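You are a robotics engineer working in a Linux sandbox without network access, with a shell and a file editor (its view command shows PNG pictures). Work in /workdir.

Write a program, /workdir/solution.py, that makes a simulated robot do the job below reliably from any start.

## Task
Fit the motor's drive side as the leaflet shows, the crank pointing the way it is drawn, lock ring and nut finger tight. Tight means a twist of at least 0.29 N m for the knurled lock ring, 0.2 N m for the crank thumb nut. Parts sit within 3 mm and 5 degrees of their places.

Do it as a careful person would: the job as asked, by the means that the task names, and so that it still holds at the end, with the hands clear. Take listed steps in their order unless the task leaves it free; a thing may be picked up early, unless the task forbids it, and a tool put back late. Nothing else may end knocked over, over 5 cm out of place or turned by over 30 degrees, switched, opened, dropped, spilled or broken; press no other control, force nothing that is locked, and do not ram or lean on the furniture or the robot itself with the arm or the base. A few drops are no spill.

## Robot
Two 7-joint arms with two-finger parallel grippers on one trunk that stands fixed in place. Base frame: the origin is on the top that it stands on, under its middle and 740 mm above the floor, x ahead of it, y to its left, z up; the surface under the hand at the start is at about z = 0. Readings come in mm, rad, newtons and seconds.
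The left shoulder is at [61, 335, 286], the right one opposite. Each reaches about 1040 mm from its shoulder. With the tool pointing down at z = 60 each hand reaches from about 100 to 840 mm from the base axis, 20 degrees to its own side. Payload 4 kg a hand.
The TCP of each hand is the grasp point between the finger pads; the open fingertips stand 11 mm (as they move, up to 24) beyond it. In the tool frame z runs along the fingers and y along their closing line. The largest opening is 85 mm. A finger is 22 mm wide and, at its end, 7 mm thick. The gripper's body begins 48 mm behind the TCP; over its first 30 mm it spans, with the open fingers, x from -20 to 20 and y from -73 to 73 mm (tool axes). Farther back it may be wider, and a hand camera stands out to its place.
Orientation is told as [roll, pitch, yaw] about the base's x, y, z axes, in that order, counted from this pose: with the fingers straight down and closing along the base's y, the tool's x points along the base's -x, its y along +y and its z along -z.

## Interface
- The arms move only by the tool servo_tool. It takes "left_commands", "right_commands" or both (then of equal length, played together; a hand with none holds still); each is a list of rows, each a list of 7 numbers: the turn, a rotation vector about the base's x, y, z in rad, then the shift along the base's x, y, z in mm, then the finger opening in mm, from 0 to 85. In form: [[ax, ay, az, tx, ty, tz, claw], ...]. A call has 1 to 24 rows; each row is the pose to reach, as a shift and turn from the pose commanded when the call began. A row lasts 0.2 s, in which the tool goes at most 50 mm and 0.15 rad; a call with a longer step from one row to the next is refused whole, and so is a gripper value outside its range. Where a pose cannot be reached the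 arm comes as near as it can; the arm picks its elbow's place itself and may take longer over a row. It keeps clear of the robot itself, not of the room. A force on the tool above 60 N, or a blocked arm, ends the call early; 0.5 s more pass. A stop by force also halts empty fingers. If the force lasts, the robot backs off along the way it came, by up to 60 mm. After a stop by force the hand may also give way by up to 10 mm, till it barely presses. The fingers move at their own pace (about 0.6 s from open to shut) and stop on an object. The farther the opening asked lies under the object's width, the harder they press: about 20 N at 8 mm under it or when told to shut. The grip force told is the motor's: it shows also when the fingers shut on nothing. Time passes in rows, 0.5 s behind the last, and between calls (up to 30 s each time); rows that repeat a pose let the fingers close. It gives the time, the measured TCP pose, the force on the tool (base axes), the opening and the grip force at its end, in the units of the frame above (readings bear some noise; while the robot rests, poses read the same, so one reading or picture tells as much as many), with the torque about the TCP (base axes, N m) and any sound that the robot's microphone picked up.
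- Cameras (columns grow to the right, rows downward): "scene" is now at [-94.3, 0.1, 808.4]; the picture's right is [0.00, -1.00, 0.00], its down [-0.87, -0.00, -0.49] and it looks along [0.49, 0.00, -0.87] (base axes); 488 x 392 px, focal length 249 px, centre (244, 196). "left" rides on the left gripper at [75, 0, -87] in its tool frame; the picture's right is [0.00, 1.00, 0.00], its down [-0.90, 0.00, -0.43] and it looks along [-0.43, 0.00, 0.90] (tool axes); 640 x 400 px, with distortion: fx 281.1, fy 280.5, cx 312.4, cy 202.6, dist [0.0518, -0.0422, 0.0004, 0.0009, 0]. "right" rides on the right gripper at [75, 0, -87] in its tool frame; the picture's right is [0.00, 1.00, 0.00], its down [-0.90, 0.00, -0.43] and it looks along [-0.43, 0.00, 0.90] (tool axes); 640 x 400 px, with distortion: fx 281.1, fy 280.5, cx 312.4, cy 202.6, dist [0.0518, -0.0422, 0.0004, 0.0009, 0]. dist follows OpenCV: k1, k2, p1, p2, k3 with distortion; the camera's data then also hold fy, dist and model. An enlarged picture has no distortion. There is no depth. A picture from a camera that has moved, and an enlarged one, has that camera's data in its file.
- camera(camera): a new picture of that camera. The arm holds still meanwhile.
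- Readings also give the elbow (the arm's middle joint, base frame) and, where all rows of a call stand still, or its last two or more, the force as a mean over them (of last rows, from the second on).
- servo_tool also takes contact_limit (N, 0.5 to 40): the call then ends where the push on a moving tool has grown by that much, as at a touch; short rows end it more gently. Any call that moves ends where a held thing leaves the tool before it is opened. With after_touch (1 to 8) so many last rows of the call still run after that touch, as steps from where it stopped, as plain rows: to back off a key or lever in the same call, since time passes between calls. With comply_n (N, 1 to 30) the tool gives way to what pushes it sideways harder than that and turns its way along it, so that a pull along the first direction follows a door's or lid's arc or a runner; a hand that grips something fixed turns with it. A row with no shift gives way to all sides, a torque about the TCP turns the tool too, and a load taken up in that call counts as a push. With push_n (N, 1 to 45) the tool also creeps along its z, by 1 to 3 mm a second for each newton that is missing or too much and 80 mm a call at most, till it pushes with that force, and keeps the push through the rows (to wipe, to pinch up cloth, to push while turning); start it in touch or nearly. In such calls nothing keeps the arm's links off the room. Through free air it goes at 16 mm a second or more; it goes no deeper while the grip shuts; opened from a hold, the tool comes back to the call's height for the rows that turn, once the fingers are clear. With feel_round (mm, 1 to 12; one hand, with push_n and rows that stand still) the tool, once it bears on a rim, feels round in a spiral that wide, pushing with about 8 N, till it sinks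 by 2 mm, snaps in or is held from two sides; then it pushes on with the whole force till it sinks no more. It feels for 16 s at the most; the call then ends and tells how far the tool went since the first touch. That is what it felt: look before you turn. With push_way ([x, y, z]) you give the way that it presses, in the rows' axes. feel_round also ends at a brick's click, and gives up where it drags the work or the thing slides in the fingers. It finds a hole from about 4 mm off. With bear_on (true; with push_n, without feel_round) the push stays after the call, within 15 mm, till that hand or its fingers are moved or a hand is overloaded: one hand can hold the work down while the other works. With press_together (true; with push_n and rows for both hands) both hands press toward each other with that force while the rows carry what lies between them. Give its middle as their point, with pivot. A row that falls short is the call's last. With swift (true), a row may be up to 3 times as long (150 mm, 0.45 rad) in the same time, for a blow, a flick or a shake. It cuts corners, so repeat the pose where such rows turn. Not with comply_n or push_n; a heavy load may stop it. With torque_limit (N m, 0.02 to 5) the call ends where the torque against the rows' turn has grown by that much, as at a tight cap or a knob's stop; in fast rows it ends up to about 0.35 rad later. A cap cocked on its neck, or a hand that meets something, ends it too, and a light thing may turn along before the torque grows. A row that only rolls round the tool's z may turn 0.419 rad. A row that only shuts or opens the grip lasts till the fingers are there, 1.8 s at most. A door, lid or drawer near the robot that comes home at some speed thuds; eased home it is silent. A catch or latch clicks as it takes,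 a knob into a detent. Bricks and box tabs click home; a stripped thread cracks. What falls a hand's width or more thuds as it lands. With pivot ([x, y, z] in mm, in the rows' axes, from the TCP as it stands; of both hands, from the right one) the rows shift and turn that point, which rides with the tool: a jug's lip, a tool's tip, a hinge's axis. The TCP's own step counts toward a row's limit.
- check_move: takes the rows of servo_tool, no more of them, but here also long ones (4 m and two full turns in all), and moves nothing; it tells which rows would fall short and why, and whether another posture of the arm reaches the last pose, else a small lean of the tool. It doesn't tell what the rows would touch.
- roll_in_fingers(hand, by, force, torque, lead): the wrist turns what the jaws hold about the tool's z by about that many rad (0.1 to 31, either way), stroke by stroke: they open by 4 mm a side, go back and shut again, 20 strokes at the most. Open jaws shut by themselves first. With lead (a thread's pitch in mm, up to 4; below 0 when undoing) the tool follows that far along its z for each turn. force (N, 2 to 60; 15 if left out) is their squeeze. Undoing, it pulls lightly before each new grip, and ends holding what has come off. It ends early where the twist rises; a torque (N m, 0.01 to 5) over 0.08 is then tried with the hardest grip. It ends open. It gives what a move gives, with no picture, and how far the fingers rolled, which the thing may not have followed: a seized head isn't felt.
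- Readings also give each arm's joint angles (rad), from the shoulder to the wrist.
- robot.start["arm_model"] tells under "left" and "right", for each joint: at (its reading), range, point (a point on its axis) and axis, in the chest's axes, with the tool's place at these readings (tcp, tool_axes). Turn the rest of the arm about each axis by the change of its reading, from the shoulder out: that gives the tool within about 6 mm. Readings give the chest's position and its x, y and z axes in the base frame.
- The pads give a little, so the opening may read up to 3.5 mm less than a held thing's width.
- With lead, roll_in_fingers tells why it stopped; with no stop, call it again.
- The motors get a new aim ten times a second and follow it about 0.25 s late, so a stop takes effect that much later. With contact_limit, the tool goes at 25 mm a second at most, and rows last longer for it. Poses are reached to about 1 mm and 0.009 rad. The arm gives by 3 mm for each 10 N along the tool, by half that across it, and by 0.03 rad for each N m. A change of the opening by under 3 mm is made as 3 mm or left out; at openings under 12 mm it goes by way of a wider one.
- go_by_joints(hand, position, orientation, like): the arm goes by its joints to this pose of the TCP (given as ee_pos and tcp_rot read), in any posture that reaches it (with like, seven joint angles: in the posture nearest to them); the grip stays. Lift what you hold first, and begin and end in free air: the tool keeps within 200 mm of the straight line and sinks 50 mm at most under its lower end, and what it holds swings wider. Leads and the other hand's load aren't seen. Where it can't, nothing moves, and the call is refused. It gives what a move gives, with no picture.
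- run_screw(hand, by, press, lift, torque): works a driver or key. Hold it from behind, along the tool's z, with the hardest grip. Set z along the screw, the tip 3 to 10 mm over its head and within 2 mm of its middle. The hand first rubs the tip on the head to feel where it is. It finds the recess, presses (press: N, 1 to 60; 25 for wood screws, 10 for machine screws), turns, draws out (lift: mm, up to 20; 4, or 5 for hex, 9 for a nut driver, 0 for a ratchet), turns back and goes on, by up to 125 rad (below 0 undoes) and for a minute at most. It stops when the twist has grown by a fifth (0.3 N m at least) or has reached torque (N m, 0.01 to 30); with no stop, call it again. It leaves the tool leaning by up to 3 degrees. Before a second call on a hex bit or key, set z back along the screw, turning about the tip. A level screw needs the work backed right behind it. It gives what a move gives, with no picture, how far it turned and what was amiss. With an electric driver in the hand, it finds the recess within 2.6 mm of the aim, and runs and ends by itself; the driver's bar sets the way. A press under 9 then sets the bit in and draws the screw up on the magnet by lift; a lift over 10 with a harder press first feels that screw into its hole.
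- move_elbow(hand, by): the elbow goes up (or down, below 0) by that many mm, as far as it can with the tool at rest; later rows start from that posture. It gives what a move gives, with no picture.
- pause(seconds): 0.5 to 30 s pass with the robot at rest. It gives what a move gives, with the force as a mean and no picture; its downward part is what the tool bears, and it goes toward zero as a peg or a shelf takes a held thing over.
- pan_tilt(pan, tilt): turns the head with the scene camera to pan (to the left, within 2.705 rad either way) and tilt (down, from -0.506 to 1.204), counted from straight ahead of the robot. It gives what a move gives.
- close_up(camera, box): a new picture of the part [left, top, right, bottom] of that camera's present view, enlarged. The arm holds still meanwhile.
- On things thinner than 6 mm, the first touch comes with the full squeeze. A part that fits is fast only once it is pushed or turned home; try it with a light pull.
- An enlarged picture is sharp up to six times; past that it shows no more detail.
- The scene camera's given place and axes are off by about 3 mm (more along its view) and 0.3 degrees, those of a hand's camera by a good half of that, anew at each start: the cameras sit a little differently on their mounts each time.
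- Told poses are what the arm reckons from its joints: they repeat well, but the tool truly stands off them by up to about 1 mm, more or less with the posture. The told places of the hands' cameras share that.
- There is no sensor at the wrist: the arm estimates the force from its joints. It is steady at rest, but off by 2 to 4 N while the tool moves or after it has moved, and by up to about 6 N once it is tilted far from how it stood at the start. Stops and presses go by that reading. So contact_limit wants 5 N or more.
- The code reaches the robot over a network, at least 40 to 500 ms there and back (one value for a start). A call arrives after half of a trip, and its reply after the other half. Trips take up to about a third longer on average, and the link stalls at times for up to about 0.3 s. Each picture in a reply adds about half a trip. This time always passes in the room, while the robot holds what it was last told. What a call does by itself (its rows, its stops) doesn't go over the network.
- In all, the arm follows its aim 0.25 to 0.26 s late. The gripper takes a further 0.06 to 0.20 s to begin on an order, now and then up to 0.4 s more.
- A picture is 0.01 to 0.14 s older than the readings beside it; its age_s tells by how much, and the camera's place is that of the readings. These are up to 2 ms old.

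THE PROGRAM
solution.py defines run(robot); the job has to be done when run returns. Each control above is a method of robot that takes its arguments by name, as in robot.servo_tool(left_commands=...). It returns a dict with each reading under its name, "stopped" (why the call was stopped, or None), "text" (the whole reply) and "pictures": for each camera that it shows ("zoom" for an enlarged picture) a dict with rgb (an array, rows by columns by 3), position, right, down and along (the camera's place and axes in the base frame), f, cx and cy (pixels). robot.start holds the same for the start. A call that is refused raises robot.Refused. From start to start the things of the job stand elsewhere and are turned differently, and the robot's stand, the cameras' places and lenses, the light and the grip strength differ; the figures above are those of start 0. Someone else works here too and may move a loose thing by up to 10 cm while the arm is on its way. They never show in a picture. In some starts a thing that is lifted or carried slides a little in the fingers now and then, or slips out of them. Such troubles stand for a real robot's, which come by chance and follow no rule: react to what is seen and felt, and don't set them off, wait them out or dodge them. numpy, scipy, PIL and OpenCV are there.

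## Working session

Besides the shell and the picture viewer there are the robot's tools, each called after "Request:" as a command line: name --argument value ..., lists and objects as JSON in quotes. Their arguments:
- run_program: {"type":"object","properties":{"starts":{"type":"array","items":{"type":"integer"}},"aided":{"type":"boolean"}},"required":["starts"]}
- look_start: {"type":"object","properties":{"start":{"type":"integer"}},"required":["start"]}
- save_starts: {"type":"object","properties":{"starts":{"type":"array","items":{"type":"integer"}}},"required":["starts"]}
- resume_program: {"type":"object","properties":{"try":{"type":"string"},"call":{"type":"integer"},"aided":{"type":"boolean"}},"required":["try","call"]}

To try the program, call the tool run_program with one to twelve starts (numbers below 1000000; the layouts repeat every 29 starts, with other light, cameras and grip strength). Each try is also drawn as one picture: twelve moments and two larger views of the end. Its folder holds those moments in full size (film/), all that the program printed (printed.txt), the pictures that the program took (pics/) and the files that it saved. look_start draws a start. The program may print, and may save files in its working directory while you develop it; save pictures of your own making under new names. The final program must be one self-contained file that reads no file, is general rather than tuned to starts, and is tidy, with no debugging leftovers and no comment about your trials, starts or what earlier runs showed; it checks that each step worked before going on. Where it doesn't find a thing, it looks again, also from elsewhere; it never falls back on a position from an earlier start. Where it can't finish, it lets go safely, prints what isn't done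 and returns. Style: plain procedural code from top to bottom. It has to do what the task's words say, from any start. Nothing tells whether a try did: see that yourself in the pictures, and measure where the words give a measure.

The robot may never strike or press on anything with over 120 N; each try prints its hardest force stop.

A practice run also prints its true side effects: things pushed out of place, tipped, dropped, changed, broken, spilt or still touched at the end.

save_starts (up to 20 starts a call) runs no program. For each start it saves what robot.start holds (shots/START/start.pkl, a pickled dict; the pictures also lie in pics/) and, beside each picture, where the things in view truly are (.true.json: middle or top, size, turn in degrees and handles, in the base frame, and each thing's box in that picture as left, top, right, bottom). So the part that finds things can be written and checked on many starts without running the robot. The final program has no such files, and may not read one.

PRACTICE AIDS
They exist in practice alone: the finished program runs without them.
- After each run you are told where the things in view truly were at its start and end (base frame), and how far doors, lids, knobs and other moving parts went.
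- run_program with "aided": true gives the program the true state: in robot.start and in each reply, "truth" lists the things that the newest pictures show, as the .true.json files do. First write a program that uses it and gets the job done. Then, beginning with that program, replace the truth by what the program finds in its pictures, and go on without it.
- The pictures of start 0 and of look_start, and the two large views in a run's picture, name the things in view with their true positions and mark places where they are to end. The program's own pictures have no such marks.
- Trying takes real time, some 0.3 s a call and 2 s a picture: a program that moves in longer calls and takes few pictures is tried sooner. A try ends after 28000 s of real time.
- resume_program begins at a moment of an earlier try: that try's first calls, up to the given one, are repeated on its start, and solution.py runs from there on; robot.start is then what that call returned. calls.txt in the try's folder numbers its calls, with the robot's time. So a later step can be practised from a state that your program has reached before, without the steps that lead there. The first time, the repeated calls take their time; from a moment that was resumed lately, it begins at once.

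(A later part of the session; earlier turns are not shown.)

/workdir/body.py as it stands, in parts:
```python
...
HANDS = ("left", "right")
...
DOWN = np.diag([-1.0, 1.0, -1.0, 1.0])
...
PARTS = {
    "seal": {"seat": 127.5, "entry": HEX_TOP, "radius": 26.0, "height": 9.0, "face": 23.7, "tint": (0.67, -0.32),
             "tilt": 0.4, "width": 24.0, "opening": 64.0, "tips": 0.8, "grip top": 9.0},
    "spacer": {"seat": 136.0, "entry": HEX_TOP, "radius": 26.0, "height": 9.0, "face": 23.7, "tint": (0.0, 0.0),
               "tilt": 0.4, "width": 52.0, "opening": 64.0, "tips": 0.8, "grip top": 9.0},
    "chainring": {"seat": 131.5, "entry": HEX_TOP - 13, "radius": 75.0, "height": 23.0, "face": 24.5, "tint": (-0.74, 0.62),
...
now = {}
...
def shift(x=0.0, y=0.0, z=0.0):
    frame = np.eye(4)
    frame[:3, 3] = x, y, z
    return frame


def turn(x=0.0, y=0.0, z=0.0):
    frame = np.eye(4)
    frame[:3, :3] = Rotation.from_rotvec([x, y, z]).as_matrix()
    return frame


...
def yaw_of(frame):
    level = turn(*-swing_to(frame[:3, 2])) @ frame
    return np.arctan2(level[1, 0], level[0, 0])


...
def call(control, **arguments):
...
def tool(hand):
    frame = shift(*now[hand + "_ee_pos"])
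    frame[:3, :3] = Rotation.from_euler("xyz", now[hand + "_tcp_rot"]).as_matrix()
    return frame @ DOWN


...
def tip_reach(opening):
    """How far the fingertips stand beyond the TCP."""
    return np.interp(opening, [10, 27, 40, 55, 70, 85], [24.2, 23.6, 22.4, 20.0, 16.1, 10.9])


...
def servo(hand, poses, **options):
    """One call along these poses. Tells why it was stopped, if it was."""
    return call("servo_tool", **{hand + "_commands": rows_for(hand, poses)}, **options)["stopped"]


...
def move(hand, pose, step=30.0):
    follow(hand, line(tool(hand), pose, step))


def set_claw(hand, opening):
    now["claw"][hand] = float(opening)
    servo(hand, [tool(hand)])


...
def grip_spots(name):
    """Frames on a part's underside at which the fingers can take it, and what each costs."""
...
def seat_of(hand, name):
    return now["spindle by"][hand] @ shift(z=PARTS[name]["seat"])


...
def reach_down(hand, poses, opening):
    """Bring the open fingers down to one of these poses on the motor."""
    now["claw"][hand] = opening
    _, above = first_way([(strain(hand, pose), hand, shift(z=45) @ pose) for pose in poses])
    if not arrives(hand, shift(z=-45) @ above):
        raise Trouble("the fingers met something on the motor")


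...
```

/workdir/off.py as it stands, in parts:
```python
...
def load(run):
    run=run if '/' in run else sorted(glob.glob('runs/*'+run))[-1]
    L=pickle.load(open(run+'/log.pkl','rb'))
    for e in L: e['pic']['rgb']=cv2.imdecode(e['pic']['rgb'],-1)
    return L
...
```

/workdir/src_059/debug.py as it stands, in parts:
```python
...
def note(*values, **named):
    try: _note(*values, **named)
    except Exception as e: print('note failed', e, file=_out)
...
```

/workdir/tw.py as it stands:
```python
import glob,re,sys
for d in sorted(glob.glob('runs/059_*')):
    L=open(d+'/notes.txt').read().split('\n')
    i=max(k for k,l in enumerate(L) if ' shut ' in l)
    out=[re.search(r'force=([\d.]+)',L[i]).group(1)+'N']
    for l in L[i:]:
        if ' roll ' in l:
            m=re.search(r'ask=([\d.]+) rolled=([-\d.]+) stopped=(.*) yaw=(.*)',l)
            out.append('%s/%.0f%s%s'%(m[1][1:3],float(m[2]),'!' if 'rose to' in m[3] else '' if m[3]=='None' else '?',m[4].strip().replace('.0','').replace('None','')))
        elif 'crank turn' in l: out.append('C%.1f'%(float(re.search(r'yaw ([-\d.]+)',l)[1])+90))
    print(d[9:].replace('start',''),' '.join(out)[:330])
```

View /workdir/runs/062_start1161/film.png

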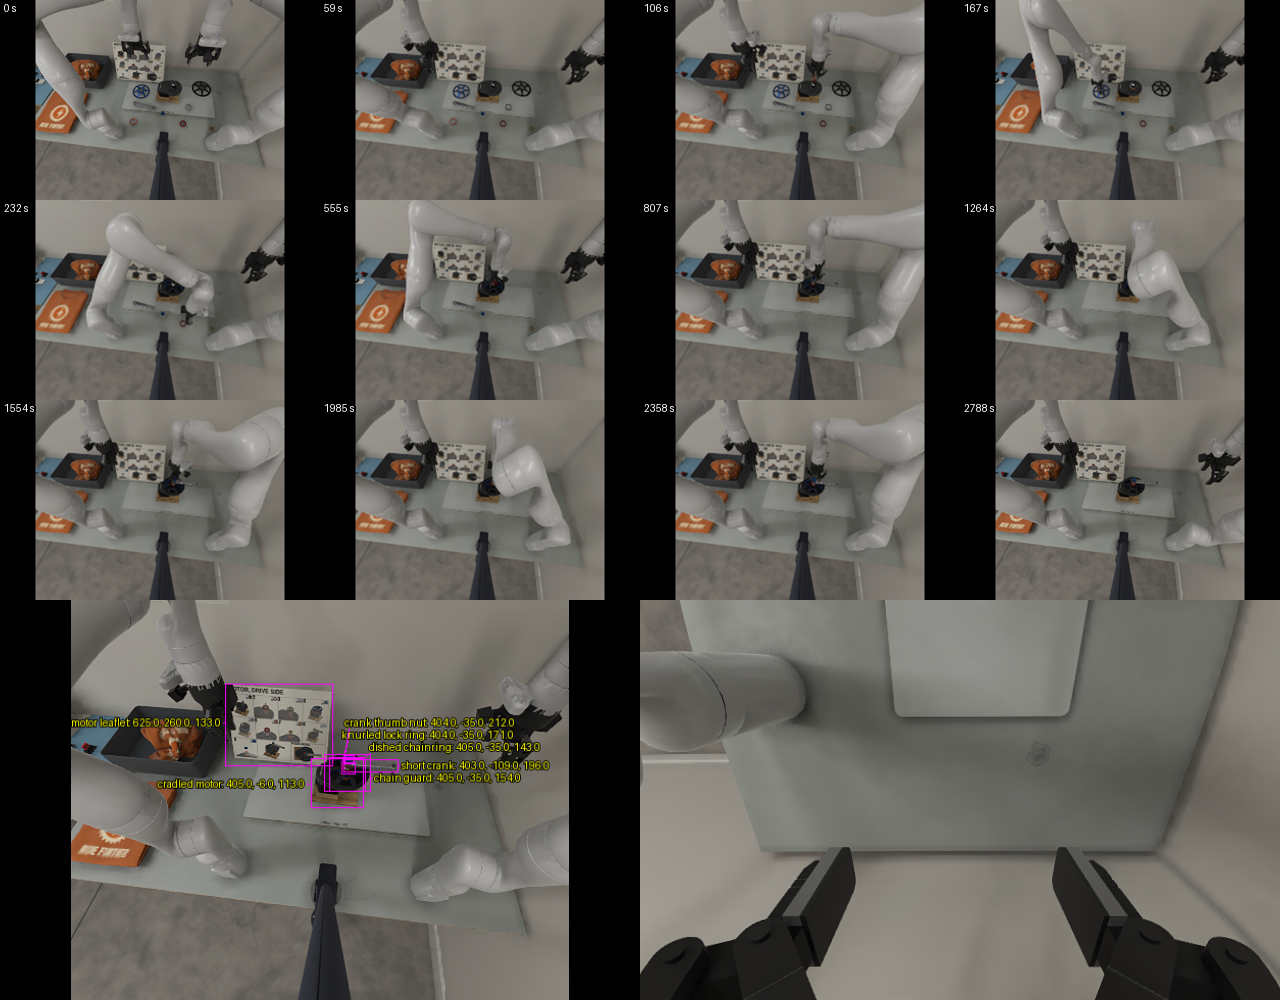

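View /workdir/runs/062_start2918/film.png

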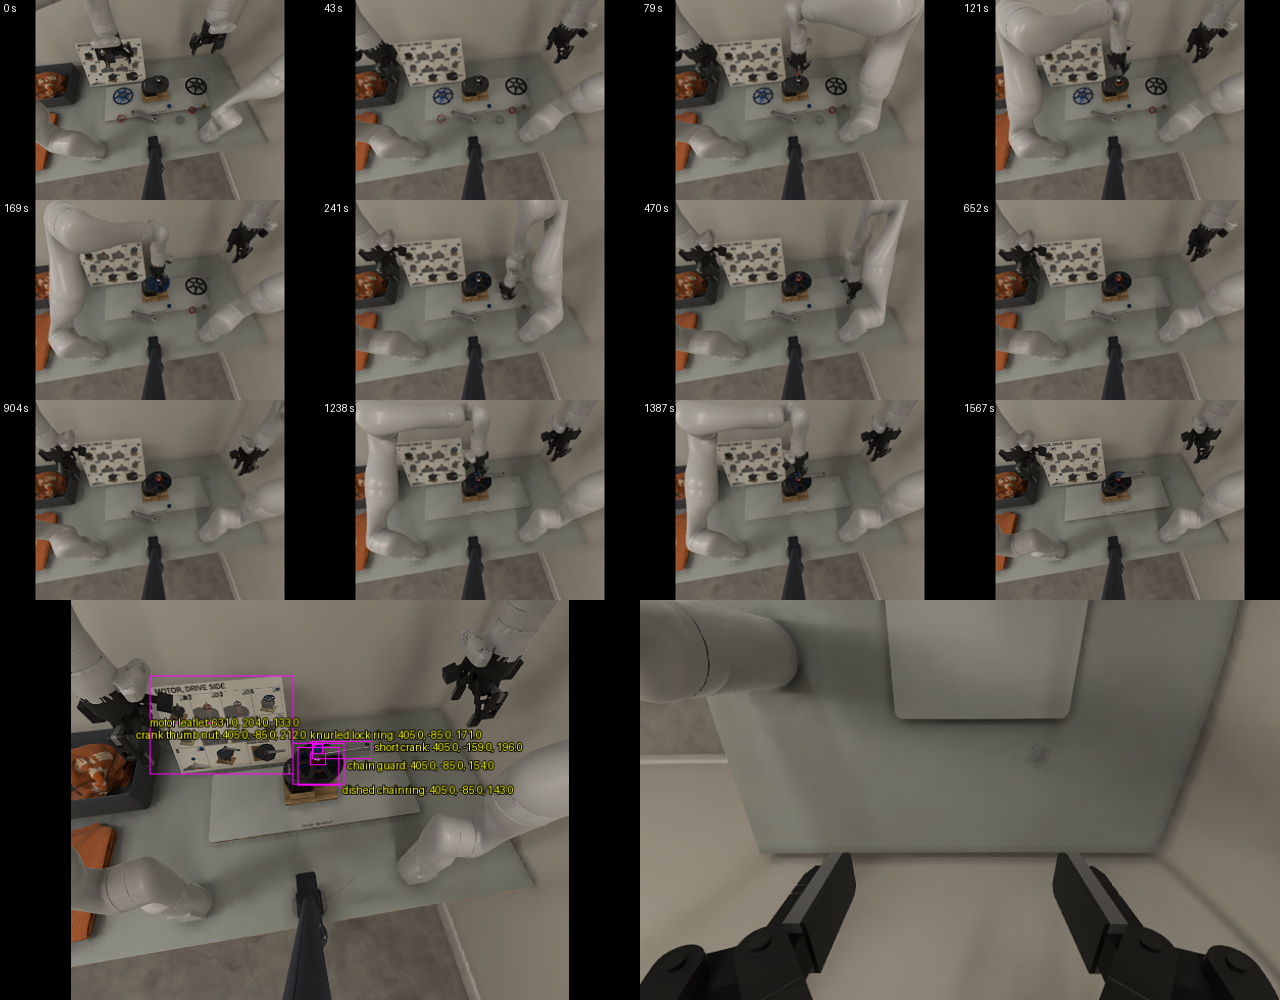

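```bash
cd /workdir; cp solution.py final_062.py; rm -rf src_062; cp -r src src_062; cat rs.py; cat resume_tail.py; for f in t7 t8 t9 t10 tw2; do echo "=== $f"; cat $f.py; done; cat src/debug.py; sed -n '305,316p;432,487p' runs/062_start1161/calls.txt
```

```text
# rs.py testfile run run ... : builds a solution for resume_program; testfile defines test(robot)
import sys,re,pickle,glob,subprocess,numpy as np
am=pickle.load(open('shots/0/start.pkl','rb'))['arm_model']
am={h:{'point':np.array(am[h]['point']).tolist()} for h in('left','right')}
S={}
for r in sys.argv[2:]:
    d=sorted(glob.glob('runs/*'+r))[-1]; v={}
    for m in re.finditer(r'spindle (left|right) \[(\S+) (\S+) \S+\] .* yaw (\S+) error=(\[.*\])',open(d+'/notes.txt').read()):
        v[m[1]]=(float(m[2]),float(m[3]),float(m[4]),eval(m[5]))
    ts=[float(l.split()[1]) for l in open(d+'/calls.txt')]
    S[r]=(v,ts)
open('resume_tail.py','w').write(f'''
_S={S!r}
def _run(robot):
    t=robot.start['t']
    v,_=min(_S.values(),key=lambda s:min(abs(x-t) for x in s[1])+min(np.hypot(*(np.array(robot.start[h+'_ee_pos'][:2])-s[0]['left'][:2])) for h in HANDS)/5) if not globals().get('WHICH') else _S[WHICH]
    now.update(robot.start,robot=robot,arm_model={am!r},fitted=[],places={{}},lenses={{}})
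    for c in('scene','left','right'): now['lenses'][c]=call('camera',camera=c)['pictures'][c]
    now.update({{"claw":{{h:(0. if now[h+'_grasp_force']>8 else min(85.,now[h+'_opening'])) for h in HANDS}},"held":dict.fromkeys(HANDS),"failed grips":[],"last taken":None,"empty places":[],
      "start tools":{{h:tool(h) for h in HANDS}},"spindle by":{{h:shift(*v[h][:2])@turn(z=np.radians(v[h][2])) for h in HANDS}},
      "camera error":dict({{h:np.array(v[h][3]) for h in HANDS}},scene=np.zeros(3))}})
    now['spindle']=now['spindle by']['right']
    test(min(HANDS,key=lambda h:np.linalg.norm(tool(h)[:2,3]-now['spindle'][:2,3])))
'''+open(sys.argv[1]).read())
subprocess.run(['sh','mk.sh','resume_tail.py'])

_S={'052_start67': ({'left': (304.6, 65.2, -89.7, [0.05, 1.07, 2.66]), 'right': (304.7, 64.6, -89.7, [-0.26, -0.5, -1.41])}, [0.2, 3.8, 4.4, 7.0, 8.8, 9.1, 13.9, 14.9, 15.2, 15.8, 20.6, 22.7, 23.0, 23.7, 27.1, 27.4, 29.0, 30.6, 32.6, 32.9, 33.5, 36.1, 38.9, 41.5, 41.8, 42.5, 45.2, 46.8, 50.5, 50.8, 51.2, 68.3, 71.4, 71.7, 72.5, 73.7, 75.3, 75.6, 77.0, 79.0, 81.2, 82.5, 83.6, 88.6, 89.7, 90.9, 101.3, 102.5, 105.1, 105.4, 107.6, 108.6, 108.9, 111.8, 115.8, 116.1, 116.5, 129.4, 129.9, 130.4, 130.8, 131.5, 136.3, 138.5, 138.8, 139.2, 140.0, 143.4, 143.7, 145.3, 147.1, 148.9, 150.9, 153.2, 154.8, 155.1, 155.6, 156.6, 159.0, 160.7, 162.1, 162.4, 167.2, 169.4, 169.7, 170.1, 170.9, 172.9, 173.2, 174.8, 176.6, 178.4, 180.2, 181.9, 183.7, 185.1, 185.4, 185.8, 187.1, 188.7, 190.1, 190.4, 195.2, 196.4, 196.7, 197.5, 198.9, 200.5, 200.8, 202.1, 203.8, 205.1, 215.3, 215.8, 220.2, 220.5, 222.2, 224.0, 226.0, 227.0, 227.3, 228.2, 229.4, 231.0, 231.2, 232.6, 234.4, 235.7, 245.8, 246.2, 248.2, 248.5, 249.2, 250.4, 252.1, 252.3, 253.9, 255.6, 256.9, 267.1, 267.6, 269.9, 271.5, 272.5, 272.8,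 277.6, 279.6, 279.9, 280.8, 282.0, 283.6, 283.9, 285.2, 287.0, 288.2, 298.4, 298.9, 300.7, 301.0, 301.8, 303.1, 304.7, 305.0, 306.4, 308.1, 309.4, 319.6, 320.1, 324.5, 324.8, 326.6, 328.3, 330.1, 331.1, 331.4, 332.2, 333.4, 335.0, 335.3, 336.6, 338.4, 339.6, 349.8, 350.3, 352.3, 352.6, 353.4, 354.6, 356.1, 356.4, 357.9, 359.7, 360.9, 371.1, 371.6, 373.8, 376.2, 378.4, 380.3, 381.9, 382.2, 383.0, 384.8, 387.4, 389.2, 390.8, 391.1, 395.9, 397.9, 399.5, 399.8, 401.1, 402.9, 404.2, 414.4, 414.9, 419.7, 420.9, 421.2, 422.9, 424.6, 426.4, 426.7, 427.6, 428.8, 430.4, 430.6, 432.0, 434.0, 435.8, 437.0, 438.6, 441.0, 442.6, 444.6, 446.4, 447.6, 448.2, 449.6, 449.9, 450.9, 452.1, 453.7, 453.9, 455.3, 457.3, 459.1, 460.7, 461.0, 463.6, 465.4, 466.4, 467.9, 469.1, 470.8, 472.0, 472.3, 473.7, 477.2, 477.5, 479.0, 480.6, 480.9, 482.2, 483.2, 483.4, 486.6, 489.1, 491.5, 492.5, 492.8, 493.6, 495.2, 496.8, 497.1, 498.5, 500.5, 501.9, 503.1, 504.3, 506.7, 508.7, 509.9, 511.2, 511.7, 514.1, 514.4, 515.3, 516.5, 518.1, 518.4, 519.7, 521.7, 523.1, 524.7, 525.0, 525.6, 528.6, 530.0, 530.3, 531.6, 535.8, 536.1, 537.8, 539.4, 539.8, 540.9, 541.9, 542.2, 545.1, 547.8, 549.4, 550.4, 550.7, 553.2, 553.5, 554.6, 555.8, 557.4, 557.6, 559.2, 561.2, 562.6, 564.2, 564.5, 565.4, 569.6, 569.9, 571.4, 576.1, 576.3, 578.0, 579.6, 579.9, 581.1, 582.1, 582.4, 584.7, 588.1, 588.4, 590.0, 591.7, 592.7, 593.0, 594.0, 595.2, 596.8, 597.1, 598.7, 600.7, 602.0, 603.6, 603.9, 604.8, 607.0, 609.1, 611.3, 611.6, 613.2, 617.7, 618.0, 619.8, 621.4, 621.7, 622.9, 623.9, 624.2, 626.7, 629.4, 631.1, 632.1, 632.4, 637.2, 640.0, 640.3, 641.2, 642.4, 644.0, 644.3, 645.6, 647.6, 649.0, 650.6, 650.9, 651.6, 655.4, 655.6, 657.0, 660.4, 660.7, 724.7, 725.0, 726.3, 790.7, 791.0, 792.4, 805.5, 805.8, 807.2, 808.6, 808.9, 810.0, 811.0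, 811.3, 813.6, 816.6, 816.9, 817.8, 819.0, 820.5, 820.9, 822.2, 824.2, 825.5, 827.1, 827.4, 828.1, 832.3, 832.6, 834.0, 837.0, 837.3, 839.0, 840.4, 841.6, 841.9, 843.6, 844.6, 844.9, 846.6, 850.0, 850.3, 851.9, 853.8, 856.0, 858.2, 860.8, 862.0, 862.2, 863.4, 864.6, 866.2, 866.5, 867.9, 869.9, 871.7, 873.1, 876.8, 877.4, 878.7, 879.0, 880.2, 882.1, 883.7, 884.0, 885.4, 887.4, 888.8, 890.0, 893.8, 894.4, 896.8, 897.2, 898.2, 900.2, 901.8, 902.1, 903.7, 905.7, 907.1, 908.9, 912.5, 913.2, 915.6, 915.9, 917.0, 918.1, 919.7, 920.0, 921.4, 923.4, 925.4, 926.8, 930.4, 931.0, 933.2, 933.5, 934.6, 935.8, 937.4, 937.7, 939.1, 941.1, 942.7, 944.9, 948.5, 949.1, 951.5, 951.8, 952.8, 953.1, 953.4, 953.7, 954.0, 956.2, 957.8, 958.1, 959.5, 961.5, 963.0, 964.1, 967.9, 968.5, 968.8, 969.1, 969.4, 969.7, 970.0, 970.3, 970.6, 970.9, 972.5, 972.8, 973.9, 974.1, 974.5, 974.8, 975.1, 975.4, 975.6, 976.0, 976.2, 977.4, 979.0, 979.3, 980.8, 982.8, 984.0, 985.1, 987.0, 990.5, 993.0, 994.5, 996.1, 998.1, 999.3, 1000.5, 1001.7, 1003.5, 1003.8, 1005.6, 1006.8, 1008.4, 1008.6, 1010.1, 1012.1, 1013.5, 1015.1, 1015.5, 1016.3, 1018.4, 1020.2, 1021.8, 1022.1, 1023.6, 1026.3, 1026.6, 1028.2, 1029.6, 1029.9, 1031.6, 1032.6, 1032.9, 1034.6, 1036.7, 1038.3, 1039.5, 1039.8, 1044.6, 1046.8, 1047.1, 1047.9, 1049.1, 1050.7, 1051.0, 1052.3, 1054.3, 1055.5, 1057.1, 1057.3, 1058.0, 1062.2, 1062.5, 1063.8, 1065.5, 1065.8, 1129.3, 1129.6, 1130.9, 1203.3, 1203.6, 1205.0, 1256.8, 1257.1, 1258.5, 1290.6, 1290.9, 1292.2, 1319.2, 1319.5, 1320.8, 1359.8, 1360.1, 1361.4, 1398.2, 1398.5, 1399.9, 1426.2, 1426.5, 1427.8, 1440.6, 1440.9, 1442.2, 1455.5, 1455.8, 1456.9, 1458.1, 1458.4, 1463.0, 1463.3, 1466.7, 1467.7, 1468.0, 1468.9, 1473.6, 1475.8, 1476.8, 1477.1, 1477.7, 1482.5, 1484.7, 1487.4, 1488.8, 1490.2, 1491.4, 1491.7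, 1493.5, 1496.3, 1509.1, 1509.4, 1510.6, 1511.8, 1512.1, 1516.8, 1519.0, 1520.0, 1520.3, 1520.9, 1524.8])}
def _run(robot):
    t=robot.start['t']
    v,_=min(_S.values(),key=lambda s:min(abs(x-t) for x in s[1])+min(np.hypot(*(np.array(robot.start[h+'_ee_pos'][:2])-s[0]['left'][:2])) for h in HANDS)/5) if not globals().get('WHICH') else _S[WHICH]
    now.update(robot.start,robot=robot,arm_model={'left': {'point': [[60.0, 330.0, -128.3], [61.1, 335.3, 0.0], [80.4, 337.9, 209.6], [94.9, 329.0, 419.4], [261.4, 203.8, 427.5], [347.8, 142.6, 431.6], [348.1, 142.3, 264.1]]}, 'right': {'point': [[60.0, -330.0, -128.3], [58.6, -335.2, 0.0], [119.7, -358.7, 200.1], [178.8, -371.1, 401.7], [340.9, -240.5, 390.1], [425.1, -176.5, 383.4], [424.8, -176.3, 216.0]]}},fitted=[],places={},lenses={})
    for c in('scene','left','right'): now['lenses'][c]=call('camera',camera=c)['pictures'][c]
    now.update({"claw":{h:(0. if now[h+'_grasp_force']>8 else min(85.,now[h+'_opening'])) for h in HANDS},"held":dict.fromkeys(HANDS),"failed grips":[],"last taken":None,"empty places":[],
      "start tools":{h:tool(h) for h in HANDS},"spindle by":{h:shift(*v[h][:2])@turn(z=np.radians(v[h][2])) for h in HANDS},
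      "camera error":dict({h:np.array(v[h][3]) for h in HANDS},scene=np.zeros(3))})
    now['spindle']=now['spindle by']['right']
    test(min(HANDS,key=lambda h:np.linalg.norm(tool(h)[:2,3]-now['spindle'][:2,3])))
WHICH='052_start67'
def test(hand):
    survey(PARTS)
    for name,spot in (('guard',(110,-10,228)),('chainring',(-150,0,228)),('guard',(45,-10,228)),('chainring',(-48,15,228)),('crank',(20,-70,228))):
        try:
            hand=fetch(name)
            pose=now['spindle']@shift(*spot)
            first_way([(strain(hand,pose@s@np.linalg.inv(now['held'][hand][1])),hand,pose@s@np.linalg.inv(now['held'][hand][1])) for s in ([np.eye(4)] if name=='crank' else [turn(z=k) for k in range(6)])])
            let_go(hand,85,70); call('pause',seconds=2); r=call('camera',camera='scene')
            note('DROPPED',str([(o['centre'],o['tilt']) for o in r['truth'] if o['name']==_TRUE[name]]))
        except Trouble as t: note('TROUBLE0 %s'%t); continue
        for k in range(4):
            try:
                for h in HANDS: get_clear(h)
                if name not in now['places']:
                    hand, picture = look_on_spindle(name)
                    note('onsp',pose_on_spindle(hand, name, picture) is not None)
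                hand=fetch(name)
                note('FETCHED')
                set_down(hand); get_clear(hand)
                break
            except Trouble as t:
                note('TROUBLE %s'%t)
                if 'not to be seen' in str(t) and 'fingers' not in str(t): return
        else: return
=== t7
WHICH='044_start24'
def test(hand):
    g='left'
    home=tool(g); q0=list(now['left_joint angles'])
    def go(pose,like,label):
        try:
            a=dict(like=[float(x) for x in like]) if like is not None else {}
            r=call("go_by_joints", hand=g, position=pose[:3, 3].tolist(), orientation=Rotation.from_matrix((pose @ DOWN)[:3, :3]).as_euler("xyz").tolist(),**a)
            note('ok '+label,tool(g),q=now['left_joint angles'],text=r['text'][:200].replace('\n',' ')); return True
        except Trouble as t: note('refused '+label+' %s'%str(t)[25:])
    for y,roll,tl in ((-5,-1.45,90),(60,-1.45,90),(140,-1.45,90),(-5,0,90),(-5,1.45,90),(60,0,45),(60,-1.45,45)):
        pose=shift(380,y,500) @ turn(x=-np.radians(tl)) @ turn(z=roll) @ DOWN
        for like in (upright_joints(g,pose),None):
            if go(pose,like,'%s %s %s %s'%(y,roll,tl,like is not None)):
                go(home,q0,'home'); break
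=== t8
WHICH='052_start67'
def test(hand):
    survey(PARTS)
    for name,spot in (('bush',(-65,5,160)),('lock ring',(-62,0,160)),('nut',(120,-40,250))):
        try:
            hand=fetch(name)
            pose=now['spindle']@shift(*spot)
            first_way([(strain(hand,pose@s@np.linalg.inv(now['held'][hand][1])),hand,pose@s@np.linalg.inv(now['held'][hand][1])) for s,_ in grip_spots(name)])
            let_go(hand,85,90); note('DROPPED')
        except Trouble as t: note('TROUBLE0 %s'%t); continue
        for k in range(4):
            try:
                for h in HANDS: get_clear(h)
                if name not in now['places']:
                    hand, picture = look_on_spindle(name)
                    note('onsp',pose_on_spindle(hand, name, picture) is not None)
                hand=fetch(name)
                note('FETCHED')
                set_down(hand); get_clear(hand)
                break
            except Trouble as t:
                note('TROUBLE %s'%t)
=== t9
def test(hand):
    p0=tool(hand)
    def spin(a,**k):
        p=tool(hand); n=int(np.ceil(abs(a)/0.14))
        return servo(hand,[shift(*p0[:3,3])@turn(z=a*s/n)@shift(*-p[:3,3])@p for s in range(1,n+1)],**k)
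    def y(): return _yaw(hand,'nut')[0]
    def loosen(to=110):
        set_claw(hand,40); move(hand,p0); set_claw(hand,0)
        spin(np.radians(to-y())+0.1)
    for under in (2.5,4,5.5,8,12):
        loosen()
        set_claw(hand,40); set_claw(hand,27.6-under); ys=[y()]
        for k in range(5): spin(-0.42); ys.append(y())
        note('under',under,now[hand+'_grasp_force'],ys)
    for ask in (0.1,0.2,0.3):
        ys=[]
        for k in range(3):
            loosen()
            now['claw'][hand]=0.
            r=call('roll_in_fingers',hand=hand,by=2.,force=60,torque=ask,lead=1.25); now['claw'][hand]=40.
            ys.append((y(),r['fingers rolled'],'rose to' in (r['stopped'] or '')))
        note('ask',ask,str(ys))
=== t10
WHICH='052_start67'
def test(hand):
    global grip_choices
    survey(PARTS)
    plain=grip_choices
    for name,yaws in (('spacer',(0,180)),('nut',(45,225)),('bush',(90,270)),('lock ring',(130,310)),('seal',(20,200))):
        try:
            grip_choices=lambda n,p:[c for c in plain(n,p) if 0.7<tilt_of(c[2])<0.85]
            hand=take(name)
            grip_choices=plain
            hold=now['held'][hand][1]; R=PARTS[name]['radius']; blocks=blocks_but(name); ch=[]
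            for x in (150,200,300,350):
              for y in np.arange(-400,500,40):
                for yaw in np.radians(yaws):
                  for k in range(24):
                    place=shift(x,y,ground(np.array([x,y,0.]))+R+1)@turn(z=yaw)@turn(y=np.pi/2)@turn(z=k*np.pi/12)@shift(z=-PARTS[name]['height']/2)
                    pose=place@np.linalg.inv(hold)
                    if pose[2,2]<-0.6 and distances(np.array([x,y,0.]),blocks)[0].min()>70 and abs(distances(np.array([x,y,0.]),[board_block()])[0][0])>25:
                        c=strain(hand,pose)+500*abs(pose[2,1])
                        if c<200: ch.append((c+crowding(apply(pose,swept_hand(70)),blocks),hand,shift(z=30)@pose))
            _,above=first_way(ch)
            feel_to(hand,shift(z=-30)@above); set_claw(hand,85); now['held'][hand]=None
            move(hand,tool(hand)@shift(z=-70)); note('STOOD',above@hold)
        except Trouble as t: note('TROUBLE0 %s'%t); grip_choices=plain; get_clear(hand); continue
        for k in range(4):
            try:
                for h in HANDS: get_clear(h)
                hand=fetch(name)
                note('FETCHED')
                set_down(hand); get_clear(hand)
                break
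            except Trouble as t:
                note('TROUBLE %s'%t)
=== tw2
import glob,re,sys,collections
rows=[]
for d in sorted(glob.glob('runs/0[45][0-9]_*')):
    try: L=open(d+'/notes.txt').read().split('\n')
    except Exception: continue
    F=None; seq=collections.defaultdict(list); Fs={}
    for l in L:
        m=re.search(r' shut opening=([\d.]+) force=([\d.]+)',l)
        if m: F=float(m[2])
        m=re.search(r' roll \[\S+ \S+ (\S+)\].*ask=([\d.]+) rolled=([-\d.]+) stopped=(.*) yaw=(.*)',l)
        if m and F:
            part='L' if float(m[1])<210 else 'N'; Fs.setdefault(part,F)
            seq[part].append((float(m[2]),float(m[3]),'rose to' in m[4],m[5].strip()))
    if 'L' in seq and 'N' in seq: rows.append((Fs['N'],d[5:],seq))
for F,d,seq in sorted(rows,key=lambda r:r[0]):
    s=''
    for part in 'LN':
        c=collections.defaultdict(lambda:[0,0])
        tot=0
        for k,(ask,rolled,felt,yaw) in enumerate(seq[part]):
            if felt or (k>=(2 if part=='L' else 3)): c[ask][0]+=felt; c[ask][1]+=1
        s+=' | '+part+' '+' '.join('%.2f:%d/%d'%(a,*v) for a,v in sorted(c.items(),reverse=True))
    print('%.1f'%F,d.replace('start',''),s,' '.join(x[3].strip('[]').replace('.0','') for x in seq['L'][1:7] if x[3]!='None'))


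import pickle as _pickle, time as _time, traceback as _tb
_TRUE = {'seal':'dust seal','spacer':'chainring spacer','chainring':'dished chainring','guard':'chain guard','lock ring':'knurled lock ring','bush':'spindle bush','crank':'short crank','nut':'crank thumb nut'}
_out = open('notes.txt', 'w'); _log = []; _t0 = _time.time()
def _f(v):
    if isinstance(v, np.ndarray) and v.shape == (4, 4):
        return "[%.1f %.1f %.1f] tilt(%.1f %.1f) yaw %.1f" % (*v[:3, 3], *np.degrees(swing_to(v[:3, 2] * np.sign(v[2, 2]))[:2]), np.degrees(yaw_of(v if v[2, 2] > 0 else v @ DOWN)))
    if isinstance(v, np.ndarray) or isinstance(v, list) and v and not isinstance(v[0], str): return str(np.round(v, 2).tolist())
    return "%.2f" % v if isinstance(v, (float, np.floating)) else str(v)
def note(*values, **named):
    try: _note(*values, **named)
    except Exception as e: print('note failed', e, file=_out)
def _note(*values, **named):
    text, values = (values[0], values[1:]) if values else (None, ())
    if text is None:
        _log.append(dict(pic={k: v for k, v in named['pic'].items()}, cam=named['cam'], t=now['t'], tool=tool(named['cam']) if named['cam'] in HANDS else None,
                         truth=now.get('truth'), notes=[], fitted=list(now['fitted']), held=dict(now['held']), spindle=now.get('spindle'), opening=now.get(named['cam'] + '_opening')))
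        return
    name = named.pop('name', None); extra = ''
    if _log: _log[-1]['notes'].append((text, values, named, name))
    for o in now.get('truth') or []:
        if name and o['name'] == _TRUE[name] and values[0] is not None:
            extra = ' | true %s t%s y%s err %s' % (o['centre'], o['tilt'], o['yaw'], np.round(apply(values[0], [74 if name == 'crank' else 0, 0, PARTS[name]['height'] / 2]) - o['centre'], 1))
    print("%.0f #%d" % (now['t'], len(_log) - 1), text, *map(_f, values), *("%s=%s" % (k, _f(v)) for k, v in named.items()), extra, flush=True, file=_out)
def _yaw(hand, name):
    if not now.get('truth'): return None
    r = now['robot'].camera(camera=hand)
    return [o['yaw'] for o in r.get('truth') or [] if o['name'] == _TRUE[name]]
_run = run
def run(robot):
    try: _run(robot)
    except Exception: _tb.print_exc(file=_out); print('CRASH', _tb.format_exc()[-150:])
    print('END fitted', len(now.get('fitted', [])), 't %.0f' % now['t'], 'real %.0f' % (_time.time() - _t0), 'cpu %.0f' % _time.process_time())
    _out.close()
    for e in _log: e['pic']['rgb'] = cv2.imencode('.png', e['pic']['rgb'])[1]
    _pickle.dump(_log, open('log.pkl', 'wb'))
305 803.5 s servo_tool
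306 804.8 s servo_tool
307 804.9 s close_up
308 806.0 s servo_tool
309 807.2 s servo_tool
310 807.4 s close_up
311 808.5 s servo_tool
312 809.7 s servo_tool
313 809.8 s close_up
314 878.8 s roll_in_fingers
315 879.8 s servo_tool
316 940.9 s roll_in_fingers
432 2670.3 s roll_in_fingers
433 2671.3 s servo_tool
434 2684.9 s roll_in_fingers
435 2685.7 s servo_tool
436 2686.8 s servo_tool
437 2686.9 s check_move
438 2689.8 s servo_tool
439 2690.6 s servo_tool
440 2690.7 s close_up
441 2691.4 s check_move
442 2696.1 s servo_tool
443 2697.3 s servo_tool
444 2698.2 s servo_tool
445 2698.3 s close_up
446 2698.6 s check_move
447 2699.8 s servo_tool
448 2702.5 s servo_tool
449 2703.9 s servo_tool
450 2705.3 s servo_tool
451 2706.3 s servo_tool
452 2706.5 s check_move
453 2708.1 s servo_tool
454 2710.7 s servo_tool
455 2722.4 s roll_in_fingers
456 2723.2 s servo_tool
457 2724.2 s servo_tool
458 2724.4 s check_move
459 2729.0 s servo_tool
460 2730.8 s servo_tool
461 2731.7 s servo_tool
462 2731.8 s close_up
463 2732.2 s check_move
464 2733.4 s servo_tool
465 2736.1 s servo_tool
466 2748.3 s roll_in_fingers
467 2749.2 s servo_tool
468 2750.2 s servo_tool
469 2750.4 s check_move
470 2755.0 s servo_tool
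471 2756.9 s servo_tool
472 2757.8 s servo_tool
473 2757.9 s close_up
474 2758.2 s check_move
475 2759.4 s servo_tool
476 2762.1 s servo_tool
477 2775.6 s roll_in_fingers
478 2776.4 s servo_tool
479 2777.4 s servo_tool
480 2777.6 s check_move
481 2782.2 s servo_tool
482 2783.8 s servo_tool
483 2784.7 s servo_tool
484 2784.8 s close_up
485 2785.1 s check_move
486 2788.2 s servo_tool
```

```bash
cd /workdir; python3 tw.py; for d in runs/062_*; do echo $d $(grep -c roll_in $d/calls.txt); done; for f in t1 t2 t3 t4 t5 t6; do echo "=== $f"; head -c 900 $f.py; done
```

```text
1164 28.30N .4/15 .4/16 .4/7? .4/5 .4/5 .4/5 .4/5 .2/1! .2/0! C-3.1 .2/3 C-2.8 .2/0! C0.5
1165 25.90N .4/15 .4/16 .4/10? .4/7 .4/5 .4/5 .4/5 .4/5 .2/0! .2/1! C-3.3 .2/0! C-0.1
1174 22.30N .4/18 .4/13 .4/10? .4/5 .4/5 .4/5 .4/5 .4/5 .4/5 .2/5 .2/5 .2/5 .2/5 .2/5 .2/5 .2/5 .2/5 .2/5 .4/5 .4/5 .4/5 .4/5 .4/5 .4/5 .2/5 .2/5 .2/3! C-3.9 .2/3 C-0.7 .2/3 C-1.4 .2/3 C-0.1
1176 32.60N .4/14 .4/16 .4/8? .4/5 .4/5 .4/5 .2/0! .2/0! C-2.8 .2/0! C0.1
1181 36.70N .4/18 .4/13 .4/8? .4/5 .4/5 .4/5 .2/0! .2/0! C-3.1 .2/0! C-0.5
1182 36.60N .4/17 .4/16 .4/6? .4/5 .4/5 .4/5 .4/5 .2/0! .2/5 .2/0! C-2.9 .2/0! C-0.1
1183 34.60N .4/16 .4/13 .4/7 .4/5 .4/5 .4/5 .2/0! .2/0! C-2.9 .2/0! C-0.3
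1184 21.60N .4/17 .4/16 .4/10 .4/5 .4/5 .4/5 .4/5 .4/5 .4/5 .2/4! .2/5 .2/5 .2/5 .2/5 .2/5 .2/3! C-3.7 .2/3 C-1.5 .2/3 C-1.0 .2/3 C-2.2 .2/3 C-0.2
1185 33.60N .4/18 .4/13 .4/8! .4/5? .4/5 .4/1! C-3.2 .2/0! C-0.6
1186 21.00N .4/15 .4/16 .4/13 .4/5 .4/5 .4/5 .4/5 .4/5 .4/5 .2/5 .2/0! .2/4! C-3.5 .2/1! C-1.6 .2/1! C-0.4
1187 21.50N .4/17 .4/16 .4/5 .4/5 .4/5 .4/5 .4/5 .4/5 .4/5 .2/0! .2/0! C-3.5 .2/0! C-0.7
1188 31.50N .4/17 .4/16 .4/5 .4/5 .4/5 .4/5 .2/0! .2/0! C-2.9 .2/0! C0.0
runs/062_start1160 8
runs/062_start1161 62
runs/062_start1162 22
runs/062_start1166 12
runs/062_start1167 15
runs/062_start1168 12
runs/062_start2903 11
runs/062_start2909 8
runs/062_start2913 15
runs/062_start2918 13
runs/062_start2924 22
runs/062_start2926 24
=== t1
def show(h,tag=''):
    print(tag,h,'t',now['t'],now[h+'_ee_pos'],now[h+'_tcp_rot'],'q',now[h+'_joint angles'],'aside',round(elbow_aside(h)),'like',np.round(upright_joints(h,tool(h)),2))
def run(robot):
    import time
    now.update(robot.start,robot=robot,claw={h:85. for h in HANDS})
    T={o['name']:o for o in robot.start['truth']}
    sp=np.array(T['cradled motor']['centre'])+[0,-30,0]
    for h in HANDS:
        show(h,'start')
        t0=time.time()
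        raise_elbow(h); show(h,'raised'); print(now['text'][-300:] if 'go_by' in now['text'] else '', time.time()-t0)
        P=shift(300,sp[1]+SIDE[h]*330,380)@turn(z=SIDE[h]*np.pi/2)@DOWN
        r=route(h,P,300); print(len(r),in_reach(h,r,85)); follow(h,r); show(h,'park')
        raise_elbow(h); show(h,'raised')
    robot.camera(camera='scene')
    h='left'
    for P in [shift(sp[0],sp[1],270)@turn(z=-np.pi/2)@DOWN, shift(250,330,120=== t2
TRUE={'seal':'dust seal','spacer':'chainring spacer','chainring':'dished chainring','guard':'chain guard','lock ring':'knurled lock ring','bush':'spindle bush','crank':'short crank','nut':'crank thumb nut'}
def true_pose(o,name):
    P=shift(*o['centre'])@turn(z=np.radians(o['yaw']))@shift(-74 if name=='crank' else 0,0,-PARTS[name]['height']/2)
    return P
def run(robot):
    import time,pickle
    now.update(robot.start,robot=robot,claw={h:85. for h in HANDS},fitted=[])
    now['lenses']=dict(robot.start['pictures']); now['start tools']={h:tool(h) for h in HANDS}
    T={o['name']:o for o in robot.start['truth']}
    sp=np.array(T['cradled motor']['centre'])+[0,-30,0]
    now['spindle']=shift(sp[0],sp[1],0)
    data=[]
    def shot(tag,cam,pts,**kw):
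        p=look(cam,pts); T.update({o['name']:o for o in now['truth']})
        data.append(dict(tag=tag,cam=cam,pic=p,truth=dict(T),tool=t=== t3
WHICH='023_start36'
def test(hand):
    hand='left'
    P=[true for true in now['truth'] if true['name']=='dust seal']
    pose=shift(295.5,384.5,0)
    PARTS['seal'].update(width=52.,opening=64.)
    globals()['WALL_GRIP']=0.
    hand,grip=hover('seal',pose)
    feel_to(hand,grip); hold=np.linalg.inv(tool(hand))@pose
    def st(t): note(t,tool(hand)@hold,name='seal',opening=now[hand+'_opening'],force=now[hand+'_grasp_force'],F=now[hand+'_ft_force'])
    set_claw(hand,0); look(hand,apply(pose,outline_of('seal',12))); st('shut')
    now['held'][hand]='seal',hold
    move(hand,shift(z=50)@tool(hand),15); look(hand,apply(tool(hand)@hold,outline_of('seal',12))); st('up')
    goal=present(hand); look(hand,apply(tool(hand)@hold,outline_of('seal',12))); st('over')
    for z in (220,214,208,202,196,188,180,170,160,150):
        feel_to(hand,shift(z=z-goal[2,3])@goal@np.linalg.inv(hold)); 
      === t4
WHICH='027_start34'
def test(hand):
    now['claw'][hand]=13.
    hold=shift(z=tip_reach(24)+.8)@DOWN
    now['held'][hand]='seal',hold
    def st(t): note(t,tool(hand)@hold,name='seal',opening=now[hand+'_opening'],force=now[hand+'_grasp_force'],F=now[hand+'_ft_force'])
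    goal=tool(hand)@hold
    look(hand,apply(tool(hand)@hold,outline_of('seal',16))); st('over')
    for z in (214,207,207,207,200,194,188,182,176):
        feel_to(hand,shift(z=z-goal[2,3])@goal@np.linalg.inv(hold)); st('at %d'%z)
        look(hand,apply(tool(hand)@hold,outline_of('seal',16))); st('  then')
=== t5
def test(hand):
    name='seal'
    get_clear(hand)
    for _ in range(3):
        hand,picture=look_on_spindle(name); pose=pose_on_spindle(hand,name,picture)
        if is_home(hand,name,pose): break
        try: put_on(hand,take_again(hand,name,pose))
        except Trouble as t: note('TROUBLE %s'%t); get_clear(hand)
=== t6
WHICH='044_start24'
def test(hand):
    survey(PARTS)
    for name in ('crank','nut'):
        try:
            hand=fetch(name)
            hand=turn_over(hand)
            set_down(hand); get_clear(hand)
            note('FLIPPED ON PURPOSE')
            hand=fetch(name)
            note('FETCHED')
            set_down(hand); get_clear(hand)
        except Trouble as t:
            note('TROUBLE %s'%t)
            for h in HANDS: get_clear(h)
```

```bash
cd /workdir; ls runs | grep -v "^06[2]\|^059\|^055" | tail -32; for d in $(grep -l "^[0-9]* #[-0-9]* \(under\|ask\) " runs/0[45]*/notes.txt); do echo == $d; grep " \(under\|ask\) " $d | cut -c1-260; done; cat mk.sh
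```

```text
044_start24
044_start25
044_start26
044_start3
044_start6
044_start9
045_start24
046_start24
047_start24
048_start24
049_start24
050_start24
051_start24
052_start27
052_start28
052_start45
052_start58
052_start59
052_start60
052_start62
052_start63
052_start64
052_start65
052_start67
052_start9
053_start67
054_start67
056_start60
057_start60
058_start67
060_start67
061_start67
== runs/057_start60/notes.txt
800 #-1 under 2.50 16.80 [108.0, 88.0, 79.0, 75.0, 74.0, 73.0] 
817 #-1 under 4 17.50 [116.0, 94.0, 84.0, 81.0, 79.0, 77.0] 
835 #-1 under 5.50 26.70 [116.0, 92.0, 70.0, 60.0, 58.0, 56.0] 
855 #-1 under 8 43.20 [116.0, 92.0, 69.0, 50.0, 42.0, 37.0] 
875 #-1 under 12 43.60 [106.0, 82.0, 59.0, 41.0, 36.0, 36.0] 
934 #-1 ask 0.10 [(94.0, 0.035, True), (101.0, 0.017, True), (103.0, 0.035, True)] 
996 #-1 ask 0.20 [(76.0, 0.489, True), (74.0, 0.471, True), (75.0, 0.489, True)] 
1056 #-1 ask 0.30 [(36.0, 2.007, False), (44.0, 1.012, True), (37.0, 2.007, False)] 
cd /workdir
cat src/s1_base.py src/s2_pic.py src/s3_shape.py src/s3_fit.py src/s4_plan.py src/s5_find.py src/s6_job.py > body.py
if [ "$1" = final ]; then grep -v '^ *note(' body.py > solution.py; else cat body.py src/debug.py $1 > solution.py; fi
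python3 -m py_compile solution.py && (python3 -m pyflakes solution.py 2>/dev/null; true)
```

```bash
cd /workdir; grep -n "note(" src/s6_job.py | cut -c1-220; python3 - <<'E'
import glob
for d in sorted(glob.glob('runs/062_*')):
    L=[l.split() for l in open(d+'/calls.txt')]
    s=[]
    for a,b in zip(L,L[1:]):
        if b[3]=='roll_in_fingers': s.append('%d:%.0f'%(int(b[0]),float(b[1])-float(a[1])))
    print(d[14:],' '.join(s[-24:]))
E
```

```text
7:    note("feel_to", short=gap(tool(hand), pose), stopped=(now["stopped"] or "")[:70], force=now[hand + "_ft_force"])
47:    note("hover " + hand, back, best=min(c[0] for c in choices), lean=np.degrees(tilt_of(back)), elbow=elbow_aside(hand))
73:    note("shut", opening=now[hand + "_opening"], force=now[hand + "_grasp_force"])
101:    note("hold " + name, pose @ inside, share, name=name, kept=kept[1], moved=np.linalg.inv(pads) @ pose, pitch=np.degrees(tilt_of(np.linalg.inv(tool(hand)) @ pose @ inside)))
138:    note("set down", above, choices=len(choices))
167:    note("offer", tool(giver), tool(taker), grip, elbows=[elbow_aside(giver), elbow_aside(taker)], q=now[giver + "_joint angles"], r=now[taker + "_joint angles"])
170:    note("taken", opening=now[taker + "_opening"], force=now[taker + "_grasp_force"])
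228:        note("lowered", pose, end=end)
242:    note("roll", tool(hand), ask=twist, rolled=reply["fingers rolled"], stopped=reply["stopped"], yaw=_yaw(hand, name))
300:    note("on spindle " + name, *max(fits, key=lambda fit: fit[1], default=(None, 0.0)), name=name, home=share)
334:    note("again", tool(hand), opening=now[hand + "_opening"], force=now[hand + "_grasp_force"])
425:            note("TROUBLE %s" % trouble)
437:    note("crank turn", pose, share, name="crank")
471:        note("nut", seat_of(hand, "nut"), name="nut")
482:            note("TROUBLE %s" % trouble)
507:        note("GAVE UP %s" % trouble)
1160 193:64 195:65 197:13 291:64 293:64 295:53 297:18 317:13
1161 381:50 383:29 385:48 387:49 389:24 391:49 393:29 395:48 397:48 412:28 414:35 416:38 418:25 420:40 422:28 424:36 426:50 428:45 430:51 432:28 434:14 455:12 466:12 477:14
1162 183:64 185:70 187:39 189:58 191:27 193:38 195:28 197:37 199:13 201:13 296:62 298:72 300:54 302:37 304:26 306:34 308:27 310:39 312:28 314:50 316:14 338:13
1166 204:67 206:76 208:32 321:69 323:61 325:58 327:70 329:28 331:38 333:27 335:23 355:13
1167 176:67 178:56 180:34 273:63 275:73 277:46 279:36 281:27 283:36 285:38 287:26 289:35 291:13 293:14 315:14
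1168 192:63 194:66 196:13 316:64 318:72 320:71 322:39 324:27 326:37 328:13 330:13 352:13
2903 194:63 196:66 198:42 313:66 315:73 317:41 319:36 321:38 323:26 325:12 347:13
2909 241:64 243:64 245:13 349:64 351:72 353:52 355:60 377:13
2913 186:66 188:68 190:27 192:48 194:29 196:28 313:62 315:72 317:69 319:26 321:36 323:38 325:32 327:13 349:13
2918 178:66 180:83 182:13 184:28 565:62 567:72 569:75 571:37 573:37 575:28 577:13 579:13 601:13
2924 169:65 171:71 173:42 175:29 177:38 179:40 181:18 293:65 295:72 297:63 299:31 301:26 303:36 305:26 307:36 309:38 311:26 313:38 315:13 317:13 339:22 356:13
2926 164:64 166:72 168:40 170:25 172:36 174:28 176:45 178:39 180:32 182:14 289:60 291:72 293:76 295:27 297:36 299:36 301:25 303:38 305:24 307:36 309:15 311:47 313:14 335:13
```

```bash
cd /workdir; cat > t12.py <<'E'
def _run(robot):
    am=AM
    now.update(robot.start,robot=robot,arm_model=am,fitted=list(PARTS),places={},lenses={})
    for c in('scene','left','right'): now['lenses'][c]=call('camera',camera=c)['pictures'][c]
    sp=shift(404.6,-35.2)@turn(z=np.radians(-91))
    now.update({"claw":{h:85. for h in HANDS},"held":dict.fromkeys(HANDS),"failed grips":[],"last taken":None,"empty places":[],
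      "start tools":{h:tool(h) for h in HANDS},"spindle by":{h:sp for h in HANDS},
      "camera error":dict({h:np.zeros(3) for h in HANDS},scene=np.zeros(3))})
    now['spindle']=sp
    test('right')
def test(hand):
    nut=PARTS['nut']
    reach_down(hand, [seat_of(hand, "nut") @ spot @ shift(z=nut["tips"] + tip_reach(nut["width"])) @ DOWN for spot, _ in grip_spots("nut")], nut["opening"])
    p0=tool(hand)
    def spin(a,step=0.14,**k):
        p=tool(hand); n=int(np.ceil(abs(a)/step))
        return servo(hand,[shift(*p0[:3,3])@turn(z=a*s/n)@shift(*-p[:3,3])@p for s in range(1,n+1)],**k)
    def y():
        r=now['robot'].camera(camera=hand)
        return [[o['yaw'] for o in r['truth'] if o['name']==n] for n in ('crank thumb nut','cradled motor')]
    def tq():
        call('pause',seconds=1); return now[hand+'_wrist_torque'][2]
    note('END STATE',str(y()),tq())
    set_claw(hand,0); note('grip',now[hand+'_grasp_force'],now[hand+'_opening'],tq())
    for k in range(5):
        spin(-0.06); note('tighten',str(y()),tq(),np.degrees(yaw_of(tool(hand)@DOWN)))
    set_claw(hand,40); move(hand,p0); note('open',str(y()),tq()); set_claw(hand,0)
    for k in range(14):
        spin(0.06 if k<6 else 0.17); note('undo',str(y()),tq(),np.degrees(yaw_of(tool(hand)@DOWN)))
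    for k in range(24):
        spin(-0.1); note('redo',str(y()),tq(),np.degrees(yaw_of(tool(hand)@DOWN)))
E
python3 - <<'E'
import pickle,numpy as np
am=pickle.load(open('shots/0/start.pkl','rb'))['arm_model']
am={h:{'point':np.array(am[h]['point']).tolist()} for h in('left','right')}
open('am.py','w').write('\nAM=%r\n'%am)
E
cat am.py t12.py > resume_tail.py; sh mk.sh resume_tail.py
```

```text
(no output)
```

Request:
resume_program --try "062_start1161" --call 486 --aided true

```text
start 1161: the program ran to its end; ended at 2922 s after 144 calls; force stops 0; side effects: drive nut is still touched; picture: runs/063_start1161/film.png
truly, at the start (base frame, mm): dust seal middle [147.0, 234.0, 5.0], turned 171.0 degrees; chainring spacer middle [308.0, -171.0, 14.0], turned 10.0 degrees; dished chainring middle [415.0, 225.0, 21.0], turned -78.0 degrees; chain guard middle [501.0, -284.0, 20.0], turned 1.0 degrees; spindle bush middle [161.0, -335.0, 5.0], turned -2.0 degrees; short crank middle [283.0, 176.0, 18.0], turned -99.0 degrees; knurled lock ring middle [173.0, -131.0, 6.0], turned -63.0 degrees; crank thumb nut middle [234.0, 24.0, 12.0], turned -158.0 degrees; cradled motor middle [405.0, -6.0, 113.0], turned -90.0 degrees; motor leaflet middle [625.0, 260.0, 133.0], turned -90.0 degrees; drive kit board middle [375.0, -10.0, 5.0], turned -90.0 degrees
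truly, at the end (base frame, mm): dust seal middle [404.0, -34.0, 131.0], turned 169.0 degrees; chainring spacer middle [405.0, -34.0, 140.0], turned 21.0 degrees; dished chainring middle [405.0, -35.0, 143.0], turned -93.0 degrees; chain guard middle [405.0, -35.0, 154.0], turned 27.0 degrees; spindle bush middle [404.0, -34.0, 182.0], turned 43.0 degrees; short crank middle [404.0, -108.0, 196.0], turned -90.0 degrees; knurled lock ring middle [404.0, -34.0, 171.0], turned -82.0 degrees; crank thumb nut middle [404.0, -34.0, 212.0], turned 71.0 degrees; cradled motor middle [405.0, -5.0, 113.0], turned -92.0 degrees; drive kit board middle [375.0, -10.0, 5.0], turned -90.0 degrees; motor leaflet middle [625.0, 260.0, 133.0], turned -90.0 degrees
END fitted 8 t 2922 real 6350 cpu 4
```

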